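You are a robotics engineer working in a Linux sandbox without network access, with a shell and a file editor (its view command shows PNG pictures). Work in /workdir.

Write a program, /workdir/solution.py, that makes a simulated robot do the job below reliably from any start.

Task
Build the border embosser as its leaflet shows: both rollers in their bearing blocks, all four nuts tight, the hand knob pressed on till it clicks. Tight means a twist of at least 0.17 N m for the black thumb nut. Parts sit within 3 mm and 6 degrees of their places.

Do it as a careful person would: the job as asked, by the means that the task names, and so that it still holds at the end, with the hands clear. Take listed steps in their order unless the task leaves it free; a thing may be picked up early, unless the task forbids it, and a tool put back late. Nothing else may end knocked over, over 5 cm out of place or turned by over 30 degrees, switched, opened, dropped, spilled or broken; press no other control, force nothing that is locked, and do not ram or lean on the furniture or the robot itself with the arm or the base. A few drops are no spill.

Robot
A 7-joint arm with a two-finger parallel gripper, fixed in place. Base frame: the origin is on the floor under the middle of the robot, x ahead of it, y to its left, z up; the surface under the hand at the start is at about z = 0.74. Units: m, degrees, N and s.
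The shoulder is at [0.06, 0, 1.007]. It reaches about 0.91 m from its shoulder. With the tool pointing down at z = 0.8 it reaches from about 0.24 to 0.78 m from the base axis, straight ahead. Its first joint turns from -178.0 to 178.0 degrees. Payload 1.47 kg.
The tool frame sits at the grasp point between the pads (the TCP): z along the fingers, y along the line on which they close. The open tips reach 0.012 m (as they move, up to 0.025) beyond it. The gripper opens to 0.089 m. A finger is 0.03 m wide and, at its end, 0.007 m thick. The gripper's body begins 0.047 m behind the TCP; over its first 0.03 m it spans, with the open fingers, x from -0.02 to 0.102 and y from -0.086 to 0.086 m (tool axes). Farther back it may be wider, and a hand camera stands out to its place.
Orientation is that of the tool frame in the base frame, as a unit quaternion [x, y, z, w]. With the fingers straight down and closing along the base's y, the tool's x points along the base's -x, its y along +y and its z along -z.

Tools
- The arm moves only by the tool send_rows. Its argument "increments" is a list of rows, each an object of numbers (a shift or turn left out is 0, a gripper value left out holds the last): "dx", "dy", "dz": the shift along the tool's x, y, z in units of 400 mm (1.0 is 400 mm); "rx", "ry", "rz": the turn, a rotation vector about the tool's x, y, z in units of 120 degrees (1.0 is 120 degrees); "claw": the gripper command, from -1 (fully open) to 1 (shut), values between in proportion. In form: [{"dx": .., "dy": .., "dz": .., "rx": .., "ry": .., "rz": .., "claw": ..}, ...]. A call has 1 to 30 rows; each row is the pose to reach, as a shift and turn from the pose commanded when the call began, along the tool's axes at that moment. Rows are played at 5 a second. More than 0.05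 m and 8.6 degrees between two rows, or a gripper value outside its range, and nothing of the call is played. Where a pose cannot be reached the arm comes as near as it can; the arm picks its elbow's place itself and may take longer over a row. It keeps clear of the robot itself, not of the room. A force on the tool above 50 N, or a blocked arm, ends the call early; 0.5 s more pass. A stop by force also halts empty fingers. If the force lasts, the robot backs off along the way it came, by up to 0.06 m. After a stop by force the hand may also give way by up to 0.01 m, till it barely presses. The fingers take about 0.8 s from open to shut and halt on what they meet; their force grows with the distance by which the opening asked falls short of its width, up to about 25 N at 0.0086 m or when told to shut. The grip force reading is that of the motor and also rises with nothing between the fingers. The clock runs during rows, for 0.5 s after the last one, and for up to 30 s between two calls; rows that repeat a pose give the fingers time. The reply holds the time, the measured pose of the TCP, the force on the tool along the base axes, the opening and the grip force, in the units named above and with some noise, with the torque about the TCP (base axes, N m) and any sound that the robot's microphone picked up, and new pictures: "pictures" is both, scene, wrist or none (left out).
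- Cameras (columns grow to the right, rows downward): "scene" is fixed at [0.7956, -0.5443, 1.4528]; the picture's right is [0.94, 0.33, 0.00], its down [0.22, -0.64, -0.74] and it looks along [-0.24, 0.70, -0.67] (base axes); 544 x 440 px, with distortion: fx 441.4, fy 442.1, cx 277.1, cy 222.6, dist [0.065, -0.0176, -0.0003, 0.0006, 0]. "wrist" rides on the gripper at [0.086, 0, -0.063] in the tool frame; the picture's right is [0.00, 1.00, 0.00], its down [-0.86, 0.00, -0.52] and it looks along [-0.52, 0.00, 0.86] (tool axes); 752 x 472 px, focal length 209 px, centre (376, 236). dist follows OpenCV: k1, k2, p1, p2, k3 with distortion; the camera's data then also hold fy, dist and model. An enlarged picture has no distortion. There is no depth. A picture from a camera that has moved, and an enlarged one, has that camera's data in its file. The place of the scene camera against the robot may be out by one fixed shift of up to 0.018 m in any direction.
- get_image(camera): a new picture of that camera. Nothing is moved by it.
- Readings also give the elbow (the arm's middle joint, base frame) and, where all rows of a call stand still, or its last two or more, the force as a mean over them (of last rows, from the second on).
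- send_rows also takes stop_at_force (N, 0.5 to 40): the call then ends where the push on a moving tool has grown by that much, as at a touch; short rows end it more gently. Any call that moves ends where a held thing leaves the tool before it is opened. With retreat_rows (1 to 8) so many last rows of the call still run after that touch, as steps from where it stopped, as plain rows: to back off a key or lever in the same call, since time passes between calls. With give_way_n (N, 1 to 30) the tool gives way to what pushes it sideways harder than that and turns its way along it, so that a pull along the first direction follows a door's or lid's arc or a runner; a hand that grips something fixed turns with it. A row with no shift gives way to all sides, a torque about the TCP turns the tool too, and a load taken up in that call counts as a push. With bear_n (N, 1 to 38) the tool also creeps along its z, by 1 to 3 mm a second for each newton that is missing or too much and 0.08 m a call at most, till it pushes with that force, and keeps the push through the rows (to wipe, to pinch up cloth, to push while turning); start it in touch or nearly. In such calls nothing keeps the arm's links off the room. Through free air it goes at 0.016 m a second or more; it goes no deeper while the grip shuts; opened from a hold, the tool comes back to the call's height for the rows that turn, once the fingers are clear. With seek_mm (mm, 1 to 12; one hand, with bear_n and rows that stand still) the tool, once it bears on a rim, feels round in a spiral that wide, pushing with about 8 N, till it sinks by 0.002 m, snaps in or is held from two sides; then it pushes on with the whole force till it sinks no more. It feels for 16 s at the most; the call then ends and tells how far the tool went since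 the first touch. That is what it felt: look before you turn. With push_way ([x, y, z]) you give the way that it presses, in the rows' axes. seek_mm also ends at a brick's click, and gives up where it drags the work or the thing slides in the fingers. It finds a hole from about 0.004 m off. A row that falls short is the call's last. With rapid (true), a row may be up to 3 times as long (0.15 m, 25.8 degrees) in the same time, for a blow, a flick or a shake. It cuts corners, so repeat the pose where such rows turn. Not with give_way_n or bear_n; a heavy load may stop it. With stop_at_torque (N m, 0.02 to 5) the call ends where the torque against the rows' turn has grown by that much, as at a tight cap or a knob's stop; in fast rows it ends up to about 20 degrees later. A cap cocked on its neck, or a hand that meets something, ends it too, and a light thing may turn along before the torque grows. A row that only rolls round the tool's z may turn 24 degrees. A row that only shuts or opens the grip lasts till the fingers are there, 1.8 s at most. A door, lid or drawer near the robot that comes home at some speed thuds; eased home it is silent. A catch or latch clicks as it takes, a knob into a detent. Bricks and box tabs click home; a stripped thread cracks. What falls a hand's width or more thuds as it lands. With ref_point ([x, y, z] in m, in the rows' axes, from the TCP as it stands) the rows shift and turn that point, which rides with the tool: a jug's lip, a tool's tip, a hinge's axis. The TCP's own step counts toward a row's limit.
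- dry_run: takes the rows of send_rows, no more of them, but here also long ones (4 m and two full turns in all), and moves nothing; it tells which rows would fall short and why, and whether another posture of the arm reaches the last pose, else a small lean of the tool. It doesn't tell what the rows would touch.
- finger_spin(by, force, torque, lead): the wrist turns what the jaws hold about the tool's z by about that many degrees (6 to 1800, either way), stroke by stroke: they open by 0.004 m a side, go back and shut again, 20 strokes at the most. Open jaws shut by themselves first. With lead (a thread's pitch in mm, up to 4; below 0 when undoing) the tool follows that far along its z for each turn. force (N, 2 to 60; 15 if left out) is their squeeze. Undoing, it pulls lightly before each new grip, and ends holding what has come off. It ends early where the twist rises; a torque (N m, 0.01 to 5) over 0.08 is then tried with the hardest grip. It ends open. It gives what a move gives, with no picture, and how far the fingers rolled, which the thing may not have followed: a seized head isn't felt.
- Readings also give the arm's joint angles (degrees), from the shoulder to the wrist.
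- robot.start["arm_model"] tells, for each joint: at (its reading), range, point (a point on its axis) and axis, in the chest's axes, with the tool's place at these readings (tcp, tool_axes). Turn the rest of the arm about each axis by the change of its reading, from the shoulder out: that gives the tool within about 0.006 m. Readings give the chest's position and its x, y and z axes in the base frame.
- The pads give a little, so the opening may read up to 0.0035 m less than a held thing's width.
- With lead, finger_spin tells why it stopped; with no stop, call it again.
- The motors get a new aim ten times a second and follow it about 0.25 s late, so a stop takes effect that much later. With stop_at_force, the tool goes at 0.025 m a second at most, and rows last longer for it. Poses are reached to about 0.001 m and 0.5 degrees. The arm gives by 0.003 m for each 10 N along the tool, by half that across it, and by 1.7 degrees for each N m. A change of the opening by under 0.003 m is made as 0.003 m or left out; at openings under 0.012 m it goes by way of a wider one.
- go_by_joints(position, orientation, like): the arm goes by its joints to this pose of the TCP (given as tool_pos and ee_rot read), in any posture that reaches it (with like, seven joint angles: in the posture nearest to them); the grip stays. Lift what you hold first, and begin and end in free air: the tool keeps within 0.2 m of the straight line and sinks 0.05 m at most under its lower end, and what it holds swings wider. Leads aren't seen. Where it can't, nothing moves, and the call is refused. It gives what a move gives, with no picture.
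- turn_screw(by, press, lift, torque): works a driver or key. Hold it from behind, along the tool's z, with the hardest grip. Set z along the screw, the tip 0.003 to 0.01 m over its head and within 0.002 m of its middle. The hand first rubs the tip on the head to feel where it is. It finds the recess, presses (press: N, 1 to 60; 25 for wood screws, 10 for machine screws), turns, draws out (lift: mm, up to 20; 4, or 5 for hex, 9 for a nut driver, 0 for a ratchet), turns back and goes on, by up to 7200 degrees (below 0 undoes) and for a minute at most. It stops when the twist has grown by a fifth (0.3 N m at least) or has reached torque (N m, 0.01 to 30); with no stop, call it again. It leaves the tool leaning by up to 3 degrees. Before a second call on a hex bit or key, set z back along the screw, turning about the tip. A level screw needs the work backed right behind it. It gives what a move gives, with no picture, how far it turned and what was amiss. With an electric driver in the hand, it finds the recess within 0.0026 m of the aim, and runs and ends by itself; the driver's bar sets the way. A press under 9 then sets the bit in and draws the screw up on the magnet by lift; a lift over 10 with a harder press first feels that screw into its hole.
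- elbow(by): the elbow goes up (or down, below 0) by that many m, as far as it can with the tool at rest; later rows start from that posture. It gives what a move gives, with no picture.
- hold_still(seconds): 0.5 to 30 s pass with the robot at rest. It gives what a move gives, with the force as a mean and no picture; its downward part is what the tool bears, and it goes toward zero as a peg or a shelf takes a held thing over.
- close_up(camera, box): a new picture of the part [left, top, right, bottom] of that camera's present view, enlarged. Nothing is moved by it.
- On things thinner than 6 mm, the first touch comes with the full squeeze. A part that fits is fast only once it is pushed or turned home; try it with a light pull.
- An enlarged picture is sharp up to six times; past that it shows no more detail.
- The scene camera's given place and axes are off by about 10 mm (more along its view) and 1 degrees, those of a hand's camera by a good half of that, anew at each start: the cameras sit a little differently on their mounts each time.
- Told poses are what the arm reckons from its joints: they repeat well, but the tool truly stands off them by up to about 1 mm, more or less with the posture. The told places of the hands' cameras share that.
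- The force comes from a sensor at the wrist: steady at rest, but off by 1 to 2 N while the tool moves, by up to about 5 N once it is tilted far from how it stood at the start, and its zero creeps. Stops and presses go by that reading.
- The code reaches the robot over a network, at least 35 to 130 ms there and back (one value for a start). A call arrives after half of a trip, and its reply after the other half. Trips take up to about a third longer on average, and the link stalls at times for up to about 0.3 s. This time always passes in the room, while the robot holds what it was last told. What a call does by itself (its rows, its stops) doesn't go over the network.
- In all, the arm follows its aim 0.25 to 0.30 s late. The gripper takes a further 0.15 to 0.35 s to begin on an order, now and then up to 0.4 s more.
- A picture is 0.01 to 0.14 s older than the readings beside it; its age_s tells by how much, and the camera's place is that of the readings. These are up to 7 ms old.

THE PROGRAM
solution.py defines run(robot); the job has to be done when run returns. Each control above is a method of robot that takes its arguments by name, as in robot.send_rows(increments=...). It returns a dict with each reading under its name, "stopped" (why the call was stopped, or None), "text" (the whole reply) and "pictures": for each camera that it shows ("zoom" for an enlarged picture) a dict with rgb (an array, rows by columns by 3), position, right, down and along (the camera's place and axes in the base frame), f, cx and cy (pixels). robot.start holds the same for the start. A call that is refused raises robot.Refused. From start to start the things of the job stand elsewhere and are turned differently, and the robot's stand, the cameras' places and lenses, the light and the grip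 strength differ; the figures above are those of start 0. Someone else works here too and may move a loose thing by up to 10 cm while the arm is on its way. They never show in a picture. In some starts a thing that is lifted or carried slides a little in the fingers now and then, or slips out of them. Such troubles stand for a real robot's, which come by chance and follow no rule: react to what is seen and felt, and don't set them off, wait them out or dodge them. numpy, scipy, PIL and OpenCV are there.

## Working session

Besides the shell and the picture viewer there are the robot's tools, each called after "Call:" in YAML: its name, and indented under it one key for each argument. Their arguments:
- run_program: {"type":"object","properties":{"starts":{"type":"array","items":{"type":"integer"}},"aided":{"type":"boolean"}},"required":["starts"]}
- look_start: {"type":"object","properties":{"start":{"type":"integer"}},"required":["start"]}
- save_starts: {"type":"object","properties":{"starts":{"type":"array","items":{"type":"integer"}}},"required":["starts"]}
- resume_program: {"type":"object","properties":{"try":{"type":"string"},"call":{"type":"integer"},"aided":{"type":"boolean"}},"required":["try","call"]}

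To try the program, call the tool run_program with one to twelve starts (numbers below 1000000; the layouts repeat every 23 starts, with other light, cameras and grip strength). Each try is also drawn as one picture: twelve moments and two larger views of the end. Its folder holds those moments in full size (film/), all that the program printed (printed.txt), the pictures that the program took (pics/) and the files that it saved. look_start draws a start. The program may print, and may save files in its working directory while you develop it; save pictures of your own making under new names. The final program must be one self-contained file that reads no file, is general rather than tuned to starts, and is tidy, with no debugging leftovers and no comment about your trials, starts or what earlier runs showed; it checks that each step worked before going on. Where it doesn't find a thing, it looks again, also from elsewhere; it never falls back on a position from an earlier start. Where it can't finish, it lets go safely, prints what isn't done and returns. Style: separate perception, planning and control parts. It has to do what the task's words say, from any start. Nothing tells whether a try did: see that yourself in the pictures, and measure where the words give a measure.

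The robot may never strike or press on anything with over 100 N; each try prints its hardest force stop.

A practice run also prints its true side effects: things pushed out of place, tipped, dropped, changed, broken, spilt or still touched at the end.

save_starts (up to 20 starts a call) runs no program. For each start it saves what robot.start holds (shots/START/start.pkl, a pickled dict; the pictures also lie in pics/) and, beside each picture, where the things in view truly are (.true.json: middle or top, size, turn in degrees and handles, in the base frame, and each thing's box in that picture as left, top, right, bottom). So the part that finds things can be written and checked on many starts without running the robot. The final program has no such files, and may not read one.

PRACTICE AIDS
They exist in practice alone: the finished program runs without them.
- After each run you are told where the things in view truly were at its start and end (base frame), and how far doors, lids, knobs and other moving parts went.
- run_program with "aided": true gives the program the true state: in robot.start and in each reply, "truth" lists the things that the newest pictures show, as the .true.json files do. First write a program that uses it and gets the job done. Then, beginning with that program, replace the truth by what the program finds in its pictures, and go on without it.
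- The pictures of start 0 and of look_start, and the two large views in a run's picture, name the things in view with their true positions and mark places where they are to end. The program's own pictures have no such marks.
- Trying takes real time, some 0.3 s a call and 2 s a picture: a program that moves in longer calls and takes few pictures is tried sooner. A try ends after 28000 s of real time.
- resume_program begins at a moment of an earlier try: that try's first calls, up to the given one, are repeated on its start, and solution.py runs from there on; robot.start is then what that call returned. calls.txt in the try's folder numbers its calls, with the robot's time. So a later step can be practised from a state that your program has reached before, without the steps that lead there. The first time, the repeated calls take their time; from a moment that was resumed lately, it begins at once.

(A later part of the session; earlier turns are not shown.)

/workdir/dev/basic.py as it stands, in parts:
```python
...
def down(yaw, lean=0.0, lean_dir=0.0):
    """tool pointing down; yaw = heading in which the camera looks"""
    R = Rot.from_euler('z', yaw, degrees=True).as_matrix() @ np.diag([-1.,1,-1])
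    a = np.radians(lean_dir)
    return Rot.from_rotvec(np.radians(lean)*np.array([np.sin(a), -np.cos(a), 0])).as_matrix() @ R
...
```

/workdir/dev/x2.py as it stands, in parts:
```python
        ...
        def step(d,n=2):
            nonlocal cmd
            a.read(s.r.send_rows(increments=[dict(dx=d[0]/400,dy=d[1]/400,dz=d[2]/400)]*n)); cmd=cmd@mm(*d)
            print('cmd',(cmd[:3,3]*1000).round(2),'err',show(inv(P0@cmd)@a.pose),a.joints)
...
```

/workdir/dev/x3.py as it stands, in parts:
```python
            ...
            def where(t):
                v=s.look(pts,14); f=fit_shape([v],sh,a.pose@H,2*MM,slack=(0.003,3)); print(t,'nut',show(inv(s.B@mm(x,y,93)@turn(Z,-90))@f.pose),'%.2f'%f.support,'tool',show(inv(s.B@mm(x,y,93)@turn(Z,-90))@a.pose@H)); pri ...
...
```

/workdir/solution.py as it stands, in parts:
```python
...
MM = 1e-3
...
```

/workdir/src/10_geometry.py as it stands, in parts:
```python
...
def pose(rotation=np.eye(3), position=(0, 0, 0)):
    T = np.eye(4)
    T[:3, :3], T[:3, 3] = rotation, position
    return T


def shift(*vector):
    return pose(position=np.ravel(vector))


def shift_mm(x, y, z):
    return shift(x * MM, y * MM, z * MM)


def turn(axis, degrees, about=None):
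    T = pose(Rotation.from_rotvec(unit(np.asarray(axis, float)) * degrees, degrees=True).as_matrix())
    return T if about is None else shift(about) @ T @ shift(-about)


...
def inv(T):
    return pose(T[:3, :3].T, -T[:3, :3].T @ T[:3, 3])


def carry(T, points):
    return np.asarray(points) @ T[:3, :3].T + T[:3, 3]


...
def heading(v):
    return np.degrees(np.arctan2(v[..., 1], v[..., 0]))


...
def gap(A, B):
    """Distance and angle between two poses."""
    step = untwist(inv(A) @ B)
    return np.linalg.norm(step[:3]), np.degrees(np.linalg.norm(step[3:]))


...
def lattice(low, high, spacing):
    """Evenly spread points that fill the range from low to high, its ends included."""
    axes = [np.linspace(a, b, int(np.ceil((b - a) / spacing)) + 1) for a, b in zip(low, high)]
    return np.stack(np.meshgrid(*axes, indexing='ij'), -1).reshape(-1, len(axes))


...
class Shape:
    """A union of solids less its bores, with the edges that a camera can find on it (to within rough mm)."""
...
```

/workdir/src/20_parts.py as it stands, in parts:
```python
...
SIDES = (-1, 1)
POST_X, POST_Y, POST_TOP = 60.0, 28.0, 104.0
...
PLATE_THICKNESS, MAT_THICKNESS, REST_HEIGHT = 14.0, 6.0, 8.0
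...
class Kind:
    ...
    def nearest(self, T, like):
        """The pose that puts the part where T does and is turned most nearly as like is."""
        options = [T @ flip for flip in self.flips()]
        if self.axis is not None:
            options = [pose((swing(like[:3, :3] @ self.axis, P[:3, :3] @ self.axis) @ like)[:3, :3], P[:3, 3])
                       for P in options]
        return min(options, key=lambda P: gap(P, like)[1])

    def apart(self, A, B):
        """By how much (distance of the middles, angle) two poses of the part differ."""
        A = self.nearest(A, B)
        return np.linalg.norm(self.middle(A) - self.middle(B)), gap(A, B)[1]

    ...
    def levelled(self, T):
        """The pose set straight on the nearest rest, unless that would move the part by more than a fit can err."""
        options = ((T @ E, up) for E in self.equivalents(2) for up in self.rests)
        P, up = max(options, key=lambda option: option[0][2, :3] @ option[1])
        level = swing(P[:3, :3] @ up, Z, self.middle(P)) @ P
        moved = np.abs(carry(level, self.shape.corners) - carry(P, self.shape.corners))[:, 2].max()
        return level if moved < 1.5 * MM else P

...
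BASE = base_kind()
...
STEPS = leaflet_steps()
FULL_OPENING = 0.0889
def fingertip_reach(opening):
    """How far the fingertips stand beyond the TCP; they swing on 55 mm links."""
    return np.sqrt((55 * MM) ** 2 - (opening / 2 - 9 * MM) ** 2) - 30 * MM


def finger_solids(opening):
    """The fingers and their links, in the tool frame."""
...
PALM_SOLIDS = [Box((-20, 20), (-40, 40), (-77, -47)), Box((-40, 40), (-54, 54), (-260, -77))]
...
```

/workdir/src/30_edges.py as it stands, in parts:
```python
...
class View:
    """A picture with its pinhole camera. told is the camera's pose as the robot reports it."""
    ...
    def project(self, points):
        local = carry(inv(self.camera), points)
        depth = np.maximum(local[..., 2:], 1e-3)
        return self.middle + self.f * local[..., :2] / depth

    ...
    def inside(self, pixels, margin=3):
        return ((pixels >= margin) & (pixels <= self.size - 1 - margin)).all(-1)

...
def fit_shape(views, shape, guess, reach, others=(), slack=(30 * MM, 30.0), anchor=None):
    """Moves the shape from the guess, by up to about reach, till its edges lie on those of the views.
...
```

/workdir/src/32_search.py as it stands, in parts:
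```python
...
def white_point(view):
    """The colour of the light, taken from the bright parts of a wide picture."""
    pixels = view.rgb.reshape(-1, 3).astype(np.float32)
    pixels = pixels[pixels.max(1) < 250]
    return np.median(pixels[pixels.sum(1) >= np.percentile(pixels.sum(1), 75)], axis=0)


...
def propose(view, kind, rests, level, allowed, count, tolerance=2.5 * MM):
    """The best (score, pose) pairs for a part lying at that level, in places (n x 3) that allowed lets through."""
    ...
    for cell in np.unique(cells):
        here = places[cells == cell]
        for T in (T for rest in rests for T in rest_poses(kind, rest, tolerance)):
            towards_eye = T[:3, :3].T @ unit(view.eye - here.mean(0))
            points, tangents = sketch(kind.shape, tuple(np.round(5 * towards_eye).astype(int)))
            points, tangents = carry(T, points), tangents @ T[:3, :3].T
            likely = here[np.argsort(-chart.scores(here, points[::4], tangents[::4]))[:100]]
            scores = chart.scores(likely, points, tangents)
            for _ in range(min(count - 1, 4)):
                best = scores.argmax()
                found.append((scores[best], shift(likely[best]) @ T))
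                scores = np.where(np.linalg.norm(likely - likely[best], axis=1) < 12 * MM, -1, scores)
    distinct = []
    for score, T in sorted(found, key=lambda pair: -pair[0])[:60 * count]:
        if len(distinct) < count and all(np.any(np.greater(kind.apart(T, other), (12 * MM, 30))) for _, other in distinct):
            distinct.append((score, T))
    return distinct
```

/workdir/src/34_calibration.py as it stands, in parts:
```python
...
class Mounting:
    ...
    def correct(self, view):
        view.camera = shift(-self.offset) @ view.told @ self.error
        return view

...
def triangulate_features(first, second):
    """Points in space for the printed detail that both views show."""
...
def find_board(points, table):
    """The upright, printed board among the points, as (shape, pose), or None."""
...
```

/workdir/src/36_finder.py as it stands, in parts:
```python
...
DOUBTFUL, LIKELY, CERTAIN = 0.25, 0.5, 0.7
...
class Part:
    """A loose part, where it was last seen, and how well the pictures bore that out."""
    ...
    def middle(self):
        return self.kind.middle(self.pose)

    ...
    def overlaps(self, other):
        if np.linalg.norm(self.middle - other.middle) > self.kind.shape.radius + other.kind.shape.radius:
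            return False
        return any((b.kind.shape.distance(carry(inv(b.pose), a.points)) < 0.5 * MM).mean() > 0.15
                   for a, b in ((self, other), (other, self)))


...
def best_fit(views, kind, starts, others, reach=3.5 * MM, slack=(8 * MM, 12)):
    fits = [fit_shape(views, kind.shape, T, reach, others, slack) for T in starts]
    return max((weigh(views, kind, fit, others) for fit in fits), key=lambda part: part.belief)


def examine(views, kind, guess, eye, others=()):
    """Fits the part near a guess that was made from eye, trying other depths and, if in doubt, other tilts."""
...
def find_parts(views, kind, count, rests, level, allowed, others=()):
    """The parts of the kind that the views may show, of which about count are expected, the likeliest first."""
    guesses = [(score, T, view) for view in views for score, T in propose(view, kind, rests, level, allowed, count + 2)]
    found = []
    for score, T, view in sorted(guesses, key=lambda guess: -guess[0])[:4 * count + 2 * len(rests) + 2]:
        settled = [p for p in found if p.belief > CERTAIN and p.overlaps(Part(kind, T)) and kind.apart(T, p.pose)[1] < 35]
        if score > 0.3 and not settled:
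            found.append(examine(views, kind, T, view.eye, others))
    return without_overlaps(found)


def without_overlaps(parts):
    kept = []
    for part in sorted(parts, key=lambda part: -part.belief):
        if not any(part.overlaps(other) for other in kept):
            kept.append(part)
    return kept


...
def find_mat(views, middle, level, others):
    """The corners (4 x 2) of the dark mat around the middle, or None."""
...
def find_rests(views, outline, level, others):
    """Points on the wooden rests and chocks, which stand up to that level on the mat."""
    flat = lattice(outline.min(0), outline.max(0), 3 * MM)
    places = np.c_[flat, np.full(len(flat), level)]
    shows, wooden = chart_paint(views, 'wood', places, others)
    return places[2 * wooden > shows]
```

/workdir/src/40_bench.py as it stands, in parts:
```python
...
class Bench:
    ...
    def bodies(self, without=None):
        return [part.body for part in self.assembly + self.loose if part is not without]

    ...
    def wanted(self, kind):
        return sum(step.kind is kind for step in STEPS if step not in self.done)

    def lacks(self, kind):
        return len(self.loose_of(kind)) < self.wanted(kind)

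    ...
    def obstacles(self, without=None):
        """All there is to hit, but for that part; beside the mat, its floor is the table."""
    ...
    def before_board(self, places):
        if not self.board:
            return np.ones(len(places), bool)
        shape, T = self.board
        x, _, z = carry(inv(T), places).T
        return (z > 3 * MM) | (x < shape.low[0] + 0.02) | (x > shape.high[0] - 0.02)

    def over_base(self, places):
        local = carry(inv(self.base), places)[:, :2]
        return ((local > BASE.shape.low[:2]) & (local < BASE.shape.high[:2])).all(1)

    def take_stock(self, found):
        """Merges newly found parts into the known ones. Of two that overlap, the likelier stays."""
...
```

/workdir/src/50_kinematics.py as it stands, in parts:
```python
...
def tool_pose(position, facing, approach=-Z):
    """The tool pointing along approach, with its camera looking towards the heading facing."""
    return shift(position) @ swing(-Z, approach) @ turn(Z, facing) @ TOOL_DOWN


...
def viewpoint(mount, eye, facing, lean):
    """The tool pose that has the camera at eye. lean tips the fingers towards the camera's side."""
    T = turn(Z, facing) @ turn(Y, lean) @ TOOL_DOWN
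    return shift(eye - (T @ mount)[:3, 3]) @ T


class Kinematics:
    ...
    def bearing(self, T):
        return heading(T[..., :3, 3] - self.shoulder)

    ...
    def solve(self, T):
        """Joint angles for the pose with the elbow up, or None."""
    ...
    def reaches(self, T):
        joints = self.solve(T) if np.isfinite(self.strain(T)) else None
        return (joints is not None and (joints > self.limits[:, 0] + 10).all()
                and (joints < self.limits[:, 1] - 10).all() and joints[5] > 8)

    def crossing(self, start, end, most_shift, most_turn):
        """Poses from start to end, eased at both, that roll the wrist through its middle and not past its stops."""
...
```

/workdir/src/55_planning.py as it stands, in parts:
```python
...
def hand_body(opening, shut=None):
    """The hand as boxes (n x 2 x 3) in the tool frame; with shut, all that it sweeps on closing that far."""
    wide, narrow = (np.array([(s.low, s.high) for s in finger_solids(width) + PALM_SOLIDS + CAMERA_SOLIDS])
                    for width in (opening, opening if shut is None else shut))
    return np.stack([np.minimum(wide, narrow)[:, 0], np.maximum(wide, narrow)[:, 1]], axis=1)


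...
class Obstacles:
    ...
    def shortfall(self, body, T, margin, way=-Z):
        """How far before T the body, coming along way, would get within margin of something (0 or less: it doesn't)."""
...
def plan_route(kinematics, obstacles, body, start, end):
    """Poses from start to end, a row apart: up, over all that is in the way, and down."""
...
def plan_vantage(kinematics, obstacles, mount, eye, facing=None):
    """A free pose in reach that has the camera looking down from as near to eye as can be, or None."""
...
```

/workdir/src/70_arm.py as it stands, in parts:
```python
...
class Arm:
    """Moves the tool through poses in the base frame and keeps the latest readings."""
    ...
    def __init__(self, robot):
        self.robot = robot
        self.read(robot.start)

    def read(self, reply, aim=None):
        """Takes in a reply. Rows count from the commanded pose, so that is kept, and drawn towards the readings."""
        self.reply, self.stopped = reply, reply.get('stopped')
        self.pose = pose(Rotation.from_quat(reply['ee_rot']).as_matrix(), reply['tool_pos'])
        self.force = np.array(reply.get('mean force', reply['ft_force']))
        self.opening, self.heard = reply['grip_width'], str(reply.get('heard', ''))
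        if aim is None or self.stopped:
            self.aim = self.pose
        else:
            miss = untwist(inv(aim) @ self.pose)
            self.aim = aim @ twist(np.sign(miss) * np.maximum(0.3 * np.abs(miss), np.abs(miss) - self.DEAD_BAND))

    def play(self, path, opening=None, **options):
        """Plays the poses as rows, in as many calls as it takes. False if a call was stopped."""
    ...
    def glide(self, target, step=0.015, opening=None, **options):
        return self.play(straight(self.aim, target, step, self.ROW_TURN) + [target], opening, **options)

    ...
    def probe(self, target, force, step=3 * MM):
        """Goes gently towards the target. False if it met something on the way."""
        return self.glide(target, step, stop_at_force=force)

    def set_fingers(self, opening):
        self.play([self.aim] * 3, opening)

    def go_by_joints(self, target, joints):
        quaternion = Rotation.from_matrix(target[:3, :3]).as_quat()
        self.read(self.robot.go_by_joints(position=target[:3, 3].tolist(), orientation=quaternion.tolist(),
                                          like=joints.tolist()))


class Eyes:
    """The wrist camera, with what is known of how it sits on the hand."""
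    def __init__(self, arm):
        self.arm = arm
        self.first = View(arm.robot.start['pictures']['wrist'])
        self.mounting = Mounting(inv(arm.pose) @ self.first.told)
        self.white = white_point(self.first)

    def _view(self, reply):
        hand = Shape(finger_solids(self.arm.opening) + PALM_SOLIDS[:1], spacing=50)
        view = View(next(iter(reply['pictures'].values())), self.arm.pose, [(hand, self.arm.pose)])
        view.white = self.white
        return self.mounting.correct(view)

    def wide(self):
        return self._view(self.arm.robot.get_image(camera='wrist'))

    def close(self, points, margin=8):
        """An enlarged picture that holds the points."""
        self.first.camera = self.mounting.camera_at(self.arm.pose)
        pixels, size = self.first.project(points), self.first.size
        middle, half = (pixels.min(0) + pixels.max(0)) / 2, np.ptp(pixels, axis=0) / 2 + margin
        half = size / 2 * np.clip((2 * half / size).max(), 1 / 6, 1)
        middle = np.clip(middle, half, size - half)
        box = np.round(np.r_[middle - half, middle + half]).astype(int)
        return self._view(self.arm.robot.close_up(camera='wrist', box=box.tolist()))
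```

View /workdir/view/m.png

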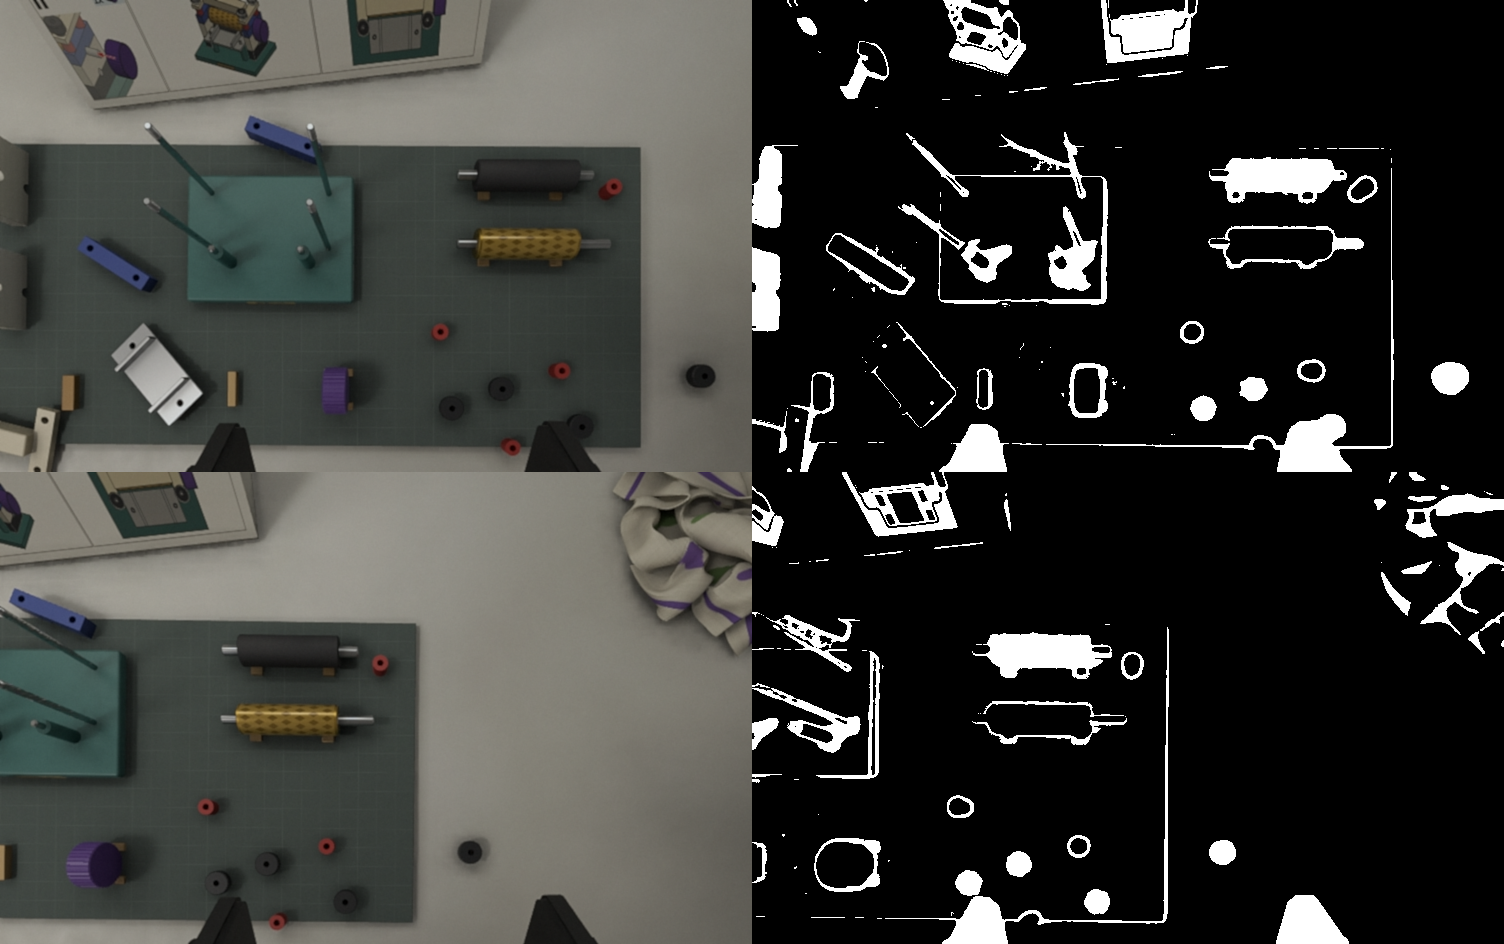

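```bash
cd /workdir; python3 - <<'E'
p='src/32_search.py'; s=open(p).read()
a=s.index('    distinct = []'); 
s=s[:a]+'''    return leading(kind, found, count)


def leading(kind, guesses, count):
    """Of (score, pose) pairs, those for the count best places: at each the best, and other turns that come near it."""
    groups = []
    for score, T in sorted(guesses, key=lambda guess: -guess[0])[:100 * count]:
        group = next((g for g in groups if np.linalg.norm(kind.middle(T) - kind.middle(g[0][1])) < 14 * MM), None)
        if group is None:
            groups.append([(score, T)])
        elif len(group) < 3 and score > 0.82 * group[0][0] and all(kind.apart(T, other)[1] > 35 for _, other in group):
            group.append((score, T))
    return [guess for group in groups[:count] for guess in group]
'''
s=s.replace("range(min(count - 1, 4))","range(min(count, 4))")
open(p,'w').write(s)
p='src/36_finder.py'; s=open(p).read()
a=s.index('    guesses = [(score'); b=s.index('def without_overlaps')
s=s[:a]+'''    guesses = [(score, T, view) for view in views for score, T in propose(view, kind, rests, level, allowed, count + 1)]
    found = []
    for score, T, view in sorted(guesses, key=lambda guess: -guess[0]):
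        sure = without_overlaps([part for part in found if part.belief > CERTAIN])
        same = [part for part in sure if part.overlaps(Part(kind, T))]
        if score > (0.3 if len(sure) < count else 0.45) and not any(kind.apart(T, p.pose)[1] < 35 for p in same):
            found.append(examine(views, kind, T, view.eye, others))
    return without_overlaps(found)


'''+s[b:]
open(p,'w').write(s)
E
cd dev; (python3 t3.py 0 1 2 5 8 10 > /tmp/a.txt & python3 t3.py 3 4 7 6 9 11 > /tmp/b.txt; wait); cat /tmp/a.txt /tmp/b.txt | sed 's/np.float64//g; s/array//g' | sed 's/false.*mat \[[^]]*\]//'
```

```text
0 41s 19 worst [('thumb', (0.68)), ('gold ', (0.68))]  knob 1.0 tilts [13] [13]
1 36s 19 worst [('space', (0.73)), ('gold ', (0.7))]  knob 1.0 tilts [7] [7]
2 36s 19 worst [('thumb', (0.73)), ('gold ', (0.72))]  knob 1.0 tilts [15, 11, 29, 10, 49] [15, 11, 10, 27]
5 36s 19 worst [('thumb', (0.73)), ('gold ', (0.68))]  knob 1.0 tilts [] []
8 36s 19 worst [('space', (0.76)), ('gold ', (0.7))]  knob 1.0 tilts [5, 11] [4, 11]
10 37s 19 worst [('space', (0.76)), ('gold ', (0.7))]  knob 1.0 tilts [7, 6] [6, 6]
3 44s 18 worst [('feed ', (0.68)), ('gold ', (0.67))]  knob 1.0 tilts [9, 7] [7, 9]
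4 34s 19 worst [('space', (0.73)), ('gold ', (0.72))]  knob 1.0 tilts [11] [11]
7 39s 19 worst [('feed ', (0.7)), ('gold ', (0.67))]  knob 1.0 tilts [6, 11, 7] [5, 7, 11]
6 37s 19 worst [('space', (0.75)), ('gold ', (0.73))]  knob 1.0 tilts [14, 6, 12, 7] [6, 14, 7, 12]
9 39s 19 worst [('gold ', (0.67)), ('feed ', (0.66))]  knob 1.0 tilts [6, 15] [5, 16]
11 34s 19 worst [('thumb', (0.73)), ('gold ', (0.69))]  knob 1.0 tilts [8, 9, 6, 11, 49] [6, 8, 11, 45]
```

```bash
cd /workdir; python3 - <<'E'
p='src/70_arm.py'; s=open(p).read()
s=s.replace('''        self.robot = robot
        self.read(robot.start)
''','''        self.robot, self.heard = robot, ''
        self.read(robot.start)
''').replace('''        self.opening, self.heard = reply['grip_width'], str(reply.get('heard', ''))
''','''        self.opening, self.joints = reply['grip_width'], np.array(reply['joint angles'])
        self.heard += str(reply.get('heard', ''))
''')
s=s.replace('''    def go_by_joints(self''','''    def raise_elbow(self):
        self.read(self.robot.elbow(by=0.3), self.aim)

    def spin(self, degrees, torque, lead):
        self.read(self.robot.finger_spin(by=degrees, force=15, torque=torque, lead=lead))

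    def go_by_joints(self''')
s=s.replace('''        self.first = View(arm.robot.start['pictures']['wrist'])
        self.mounting = Mounting(inv(arm.pose) @ self.first.told)
        self.white = white_point(self.first)

    def _view(self, reply):
        hand = Shape(finger_solids(self.arm.opening) + PALM_SOLIDS[:1], spacing=50)
        view = View(next(iter(reply['pictures'].values())), self.arm.pose, [(hand, self.arm.pose)])
        view.white = self.white
        return self.mounting.correct(view)

    def wide(self):
        return self._view(self.arm.robot.get_image(camera='wrist'))
''','''        self.lens = View(arm.robot.start['pictures']['wrist'])
        self.mounting = Mounting(inv(arm.pose) @ self.lens.told)
        self.white = white_point(self.lens)

    def _view(self, reply):
        hand = Shape(finger_solids(self.arm.opening) + PALM_SOLIDS[:1], spacing=50)
        view = View(next(iter(reply['pictures'].values())), self.arm.pose, [(hand, self.arm.pose)])
        view.white = self.white
        return self.mounting.correct(view)

    def wide(self):
        return self._view(self.arm.robot.get_image(camera='wrist'))
''').replace("self.first.camera","self.lens.camera").replace("self.first.project(points), self.first.size","self.lens.project(points), self.lens.size")
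open(p,'w').write(s)
E
cat > src/72_pilot.py <<'E'
# ======================================================================================
# Control, part 2: moving about the bench
# ======================================================================================
class Setback(Exception):
    """Something went wrong that another try may put right. near is where to look for a part that went astray."""

    def __init__(self, message, near=None):
        super().__init__(message)
        self.near = near


class GiveUp(Exception):
    """The job cannot be finished."""


@dataclass
class Held:
    """A part in the fingers, with its pose in the tool frame."""
    grasp: Grasp
    pose: np.ndarray

    @property
    def kind(self):
        return self.grasp.kind


class Pilot:
    """Takes the hand, with what it holds, from place to place without touching anything."""

    def __init__(self, robot):
        self.arm = Arm(robot)
        self.eyes, self.kinematics = Eyes(self.arm), Kinematics(robot.start)
        self.bench, self.held = None, None

    @property
    def load(self):
        """The held part as it is placed now."""
        return Part(self.held.kind, self.arm.pose @ self.held.pose)

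    def check_grip(self):
        if self.held and self.arm.stopped:
            self.arm.set_fingers(0)
        if self.held and self.arm.opening < self.held.grasp.width - 4.5 * MM:
            lost, self.held = self.load, None
            raise Setback(f'the {lost.kind.name} slipped out of the fingers', lost.middle)

    def travel(self, target, opening=None):
        for _ in range(3):
            body = hand_body(max(self.arm.opening, opening or 0))
            if self.held:
                corners = carry(self.held.pose, self.held.kind.shape.corners)
                body = np.concatenate([body, [[corners.min(0), corners.max(0)]]])
            if abs(self.arm.joints[2]) > 45:
                self.arm.raise_elbow()
            route = plan_route(self.kinematics, self.bench.obstacles(), body, self.arm.aim, target)
            unhindered = self.arm.play(route, opening)
            self.check_grip()
            if unhindered and np.all(np.less(gap(self.arm.pose, target), (4 * MM, 2))):
                return
            self.go_round(target)
        raise Setback('the arm did not get to where it was sent')

    def go_round(self, target):
        """Rises well clear and gets over the target by the joints, which also unwinds a strained posture."""
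        height = self.bench.table_level + 0.3
        self.arm.glide(shift(0, 0, max(0.0, height - self.arm.pose[2, 3])) @ self.arm.pose, 0.025)
        over = shift(0, 0, max(0.0, height - target[2, 3])) @ target
        if self.kinematics.reaches(over) and self.bench.obstacles().shortfall(hand_body(FULL_OPENING), over, 0.05) <= 0:
            self.arm.go_by_joints(over, self.kinematics.solve(over))
        self.check_grip()

    def go_to_see(self, eye, facing=None):
        """Brings the camera to about that place, looking down. False if it cannot get near."""
        target = plan_vantage(self.kinematics, self.bench.obstacles(), self.eyes.mounting.told, eye, facing)
        if target is not None:
            self.travel(target, FULL_OPENING)
        return target is not None
E
cat > src/74_scout.py <<'E'
# ======================================================================================
# Control, part 3: going to look
# ======================================================================================
class Scout:
    TABLE_ABOUT = 0.74
    KINDS = list(dict.fromkeys(step.kind for step in STEPS))

    def __init__(self, pilot):
        self.pilot, self.arm, self.eyes, self.kinematics = pilot, pilot.arm, pilot.eyes, pilot.kinematics

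    @property
    def bench(self):
        return self.pilot.bench

    def survey(self):
        """Finds the base, the leaflet and all loose parts, and learns how the camera sits on the hand."""
        self.pilot.bench = Bench(self.find_base())
        leaflet_views = self.look_at_leaflet()
        self.place_leaflet(leaflet_views)
        tiles = [view for x in (-0.36, -0.12, 0.12, 0.36) for view in self.look_along_mat(x)]
        self.calibrate(tiles)
        for view in leaflet_views + tiles:
            self.eyes.mounting.correct(view)
        self.place_leaflet(leaflet_views)
        bench = self.bench
        bench.take_stock([part for kind in self.KINDS for part in self.spot(tiles, kind, range(kind.usual_rests))])
        bench.mat = find_mat(tiles, bench.base[:3, 3], bench.mat_level, bench.bodies())
        if bench.mat is not None:
            bench.fixed = find_rests(tiles, bench.mat, bench.mat_level + REST_HEIGHT * MM, bench.bodies())
        for kind in self.KINDS:
            self.search(kind, bench.base[:3, 3])

    def find_base(self):
        level, start = self.TABLE_ABOUT + MAT_THICKNESS * MM, self.arm.pose
        high = shift(0, 0, max(0.0, level + 0.36 - start[2, 3])) @ start
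        for swivel in (0, -30, 30, -60, 60, -90, 90):
            target = turn(Z, swivel) @ high
            if not self.kinematics.reaches(target):
                continue
            self.arm.play(self.kinematics.crossing(self.arm.aim, target, 0.04, 7.5))
            view = self.eyes.wide()
            guesses = propose(view, BASE, [0], level, lambda places: np.hypot(*places[:, :2].T) < 0.9, 3, 4 * MM)
            if guesses:
                base = best_fit([view], BASE, [T for _, T in guesses], (), 8 * MM, (15 * MM, (1, 1, 5)))
                if base.belief > LIKELY:
                    return shift(*base.pose[:2, 3], level + PLATE_THICKNESS * MM) @ turn(Z, heading(base.pose[:3, 0]))
        raise GiveUp('the base of the embosser is nowhere to be seen')

    def look_at_leaflet(self):
        """Two wide pictures, side by side, of what stands behind the base."""
        around = shift(self.bench.base[:3, 3]) @ turn(Z, self.kinematics.bearing(self.bench.base))
        first, second = (viewpoint(self.eyes.mounting.told, carry(around, (-0.06, s * 0.06, 0.46)),
                                   heading(-around[:3, 0]), 45) for s in SIDES)
        self.arm.go_by_joints(first, self.kinematics.solve(first))
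        views = [self.eyes.wide()]
        self.pilot.travel(second)
        return views + [self.eyes.wide()]

    def place_leaflet(self, views):
        self.bench.board = find_board(triangulate_features(*views), self.bench.table_level)

    def look_along_mat(self, x):
        base = self.bench.base
        if not self.pilot.go_to_see(carry(base, (x, -0.15, 0.36)), heading(-base[:3, 1])):
            return []
        return [self.eyes.close(carry(base, [(x, -0.29, 0), (x, 0.25, 0)]), 0)]

    def calibrate(self, tiles):
        """Looks at the base from four sides and feels how high it is."""
        bench, mounting = self.bench, self.eyes.mounting
        views = [view for view in tiles if view.inside(view.project(carry(bench.base, BASE.shape.corners))).all()]
        for roll, slant in ((105, 12), (35, 31), (-35, 12), (-105, 31)):
            facing = self.kinematics.bearing(bench.base) + 180 + roll
            eye = carry(bench.base, (0, -0.01, 0.04)) + carry(turn(Z, facing) @ turn(Y, 4 - slant), 0.25 * Z)
            self.pilot.travel(viewpoint(mounting.told, eye, facing, 31 - slant))
            views.append(self.eyes.close(carry(bench.base, BASE.shape.corners), 14))
        sightings = [(view, fit) for view in views if (fit := self.base_in(view, 0.06)) and fit.support > LIKELY]
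        if len(sightings) < 4:
            raise Setback('the base did not show from enough sides')
        bench.base = mounting.calibrate(*zip(*sightings), bench.base[2, 3])
        bench.base = mounting.calibrate(*zip(*sightings), self.feel_post() - POST_TOP * MM)

    def base_in(self, view, within):
        """The base's fit in the view, at most that far from where it was, or None."""
        def allowed(places):
            return np.linalg.norm(places - BASE.middle(self.bench.base), axis=1) < np.hypot(within, 0.06)

        others = [self.pilot.load.body] if self.pilot.held else []
        fits = []
        for _, T in propose(view, BASE, [0], self.bench.mat_level, allowed, 2):
            mounted = [(step.kind.shape, T @ step.seat) for step in self.bench.done]
            for reach in (5 * MM, 1.5 * MM):
                fit = fit_shape([view], BASE.shape, T, reach, others + mounted, (15 * MM, (1.5, 1.5, 5)))
                T = fit.pose
            fits.append(fit)
        return max(fits, key=lambda fit: fit.support, default=None)

    def feel_post(self):
        """The height of a post's top, from a light touch with the shut fingers."""
        top = carry(self.bench.base, np.array([-POST_X, -POST_Y, POST_TOP]) * MM)
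        touch = tool_pose(top, self.kinematics.bearing(shift(top)) + 180) @ shift(0, 3.5 * MM, -fingertip_reach(0))
        self.pilot.travel(shift_mm(0, 0, 20) @ touch, 0)
        if self.arm.probe(shift_mm(0, 0, -20) @ touch, 2, 2 * MM):
            raise Setback('the fingers missed the post')
        self.arm.glide(shift_mm(0, 0, 2) @ self.arm.pose)
        self.arm.probe(shift_mm(0, 0, -8) @ self.arm.pose, 1.5, 0.7 * MM)
        return self.arm.pose[2, 3] - fingertip_reach(0)

    def spot(self, views, kind, rests, on_base=False):
        """The parts of the kind that may show in the views, on the mat and table or else on the base's plate."""
        bench = self.bench

        def allowed(places):
            return bench.before_board(places) & (bench.over_base(places) == on_base)

        level = bench.base[2, 3] if on_base else bench.mat_level - MM
        return find_parts(views, kind, bench.wanted(kind), rests, level, allowed, [p.body for p in bench.assembly])

    def search(self, kind, near):
        """Looks for missing parts of the kind, however they lie: first around near, then farther and farther off."""
        bench = self.bench
        first = np.r_[near[:2], bench.mat_level]
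        places = carry(bench.base, lattice((-0.48, -0.2, 0), (0.48, 0.16, 0), 0.24))
        places[:, 2] = bench.mat_level
        for place in [first, *sorted(places, key=lambda place: np.linalg.norm(place - first))]:
            if not bench.lacks(kind):
                return
            views = [self.eyes.close(place + lattice((-0.15, -0.15, 0), (0.15, 0.15, 0), 1), 0) for s in SIDES
                     if self.pilot.go_to_see(place + carry(turn(Z, heading(place)), (-0.03, s * 0.08, 0.27)))]
            rests = range(len(kind.rests))
            bench.take_stock(self.spot(views, kind, rests) + self.spot(views, kind, rests, on_base=True))

    def look_again(self, part):
        """The part as a close picture from here shows it, or None if it is not there any more."""
        view = self.eyes.close(carry(part.pose, part.kind.shape.corners), 22)
        others = self.bench.bodies(without=part)
        seen = best_fit([view], part.kind, [part.pose], others, slack=(3 * MM, 6))
        if seen.belief < CERTAIN:
            seen = max(seen, examine([view], part.kind, part.pose, view.eye, others), key=lambda p: p.belief)
        seen.pose = part.kind.nearest(part.kind.levelled(seen.pose), part.pose)
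        return seen if seen.belief > LIKELY else None

    def look_at_base(self, more_views=()):
        """Brings the base's pose up to date, with a wide look if it has been moved. Returns the picture."""
        bench = self.bench
        view = self.eyes.close(carry(bench.base, BASE.shape.corners))
        others = [part.body for part in bench.mounted + ([self.pilot.load] if self.pilot.held else [])]
        level = shift(bench.base[:3, 3]) @ turn(Z, heading(bench.base[:3, 0]))
        fit = fit_shape([view, *more_views], BASE.shape, level, 3 * MM, others, ((4 * MM, 4 * MM, MM), (0.3, 0.3, 3)))
        if fit.support < LIKELY:
            view = self.eyes.close(carry(bench.base, lattice((-0.2, -0.2, 0), (0.2, 0.16, 0), 1)))
            fit = max(fit, self.base_in(view, 0.13) or fit, key=lambda fit: fit.support)
        if fit.support < DOUBTFUL + 0.1:
            raise Setback('the base is not where it was')
        bench.base = fit.pose
        return view

    def look_into_hand(self):
        """Brings the poses of the held part and of the base up to date, from the same pictures."""
        load, tool = self.pilot.load, self.arm.pose
        view = self.eyes.close(carry(load.pose, load.kind.shape.corners), 20)
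        seen = best_fit([view], load.kind, [load.pose], (), 3 * MM, (2.5 * MM, 3))
        if seen.belief < CERTAIN:
            slides = [shift(tool[:3, :3] @ (x * MM, 0, z * MM)) @ turn(tool[:3, 1], angle, load.middle) @ load.pose
                      for x, z, angle in itertools.product((-5, 0, 5), (0, 5), (-10, 0, 10))]
            seen = max(seen, best_fit([view], load.kind, slides, (), 4 * MM, (5 * MM, 8)), key=lambda p: p.belief)
        if seen.belief > DOUBTFUL + 0.1:
            self.pilot.held.pose = inv(tool) @ load.kind.nearest(seen.pose, load.pose)
        self.look_at_base([view])

    def height_on_seat(self, step):
        """How far short of its seat the step's part is, or None if it is not on the way there at all."""
        corners = carry(step.seat, step.kind.shape.corners)
        view = self.eyes.close(carry(self.bench.base, np.vstack([corners, corners - 15 * MM * step.way])), 20)
        views = [view, self.look_at_base([view])]
        base, others = self.bench.base, self.bench.bodies()
        slack = (np.where(step.way != 0, 3 * MM, 0.8 * MM), 2)
        seen = best_fit(views, step.kind, [base @ step.seat], others, 2.5 * MM, slack)
        if seen.belief < CERTAIN:
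            starts = [base @ shift(-back * step.way) @ step.seat for back in np.arange(4 * MM, step.entry + MM, 4 * MM)]
            seen = max(seen, best_fit(views, step.kind, starts, others, 2.5 * MM, slack), key=lambda p: p.belief)
        return seen if seen.belief > LIKELY - 0.1 else None
E
```

```text
(no output)
```

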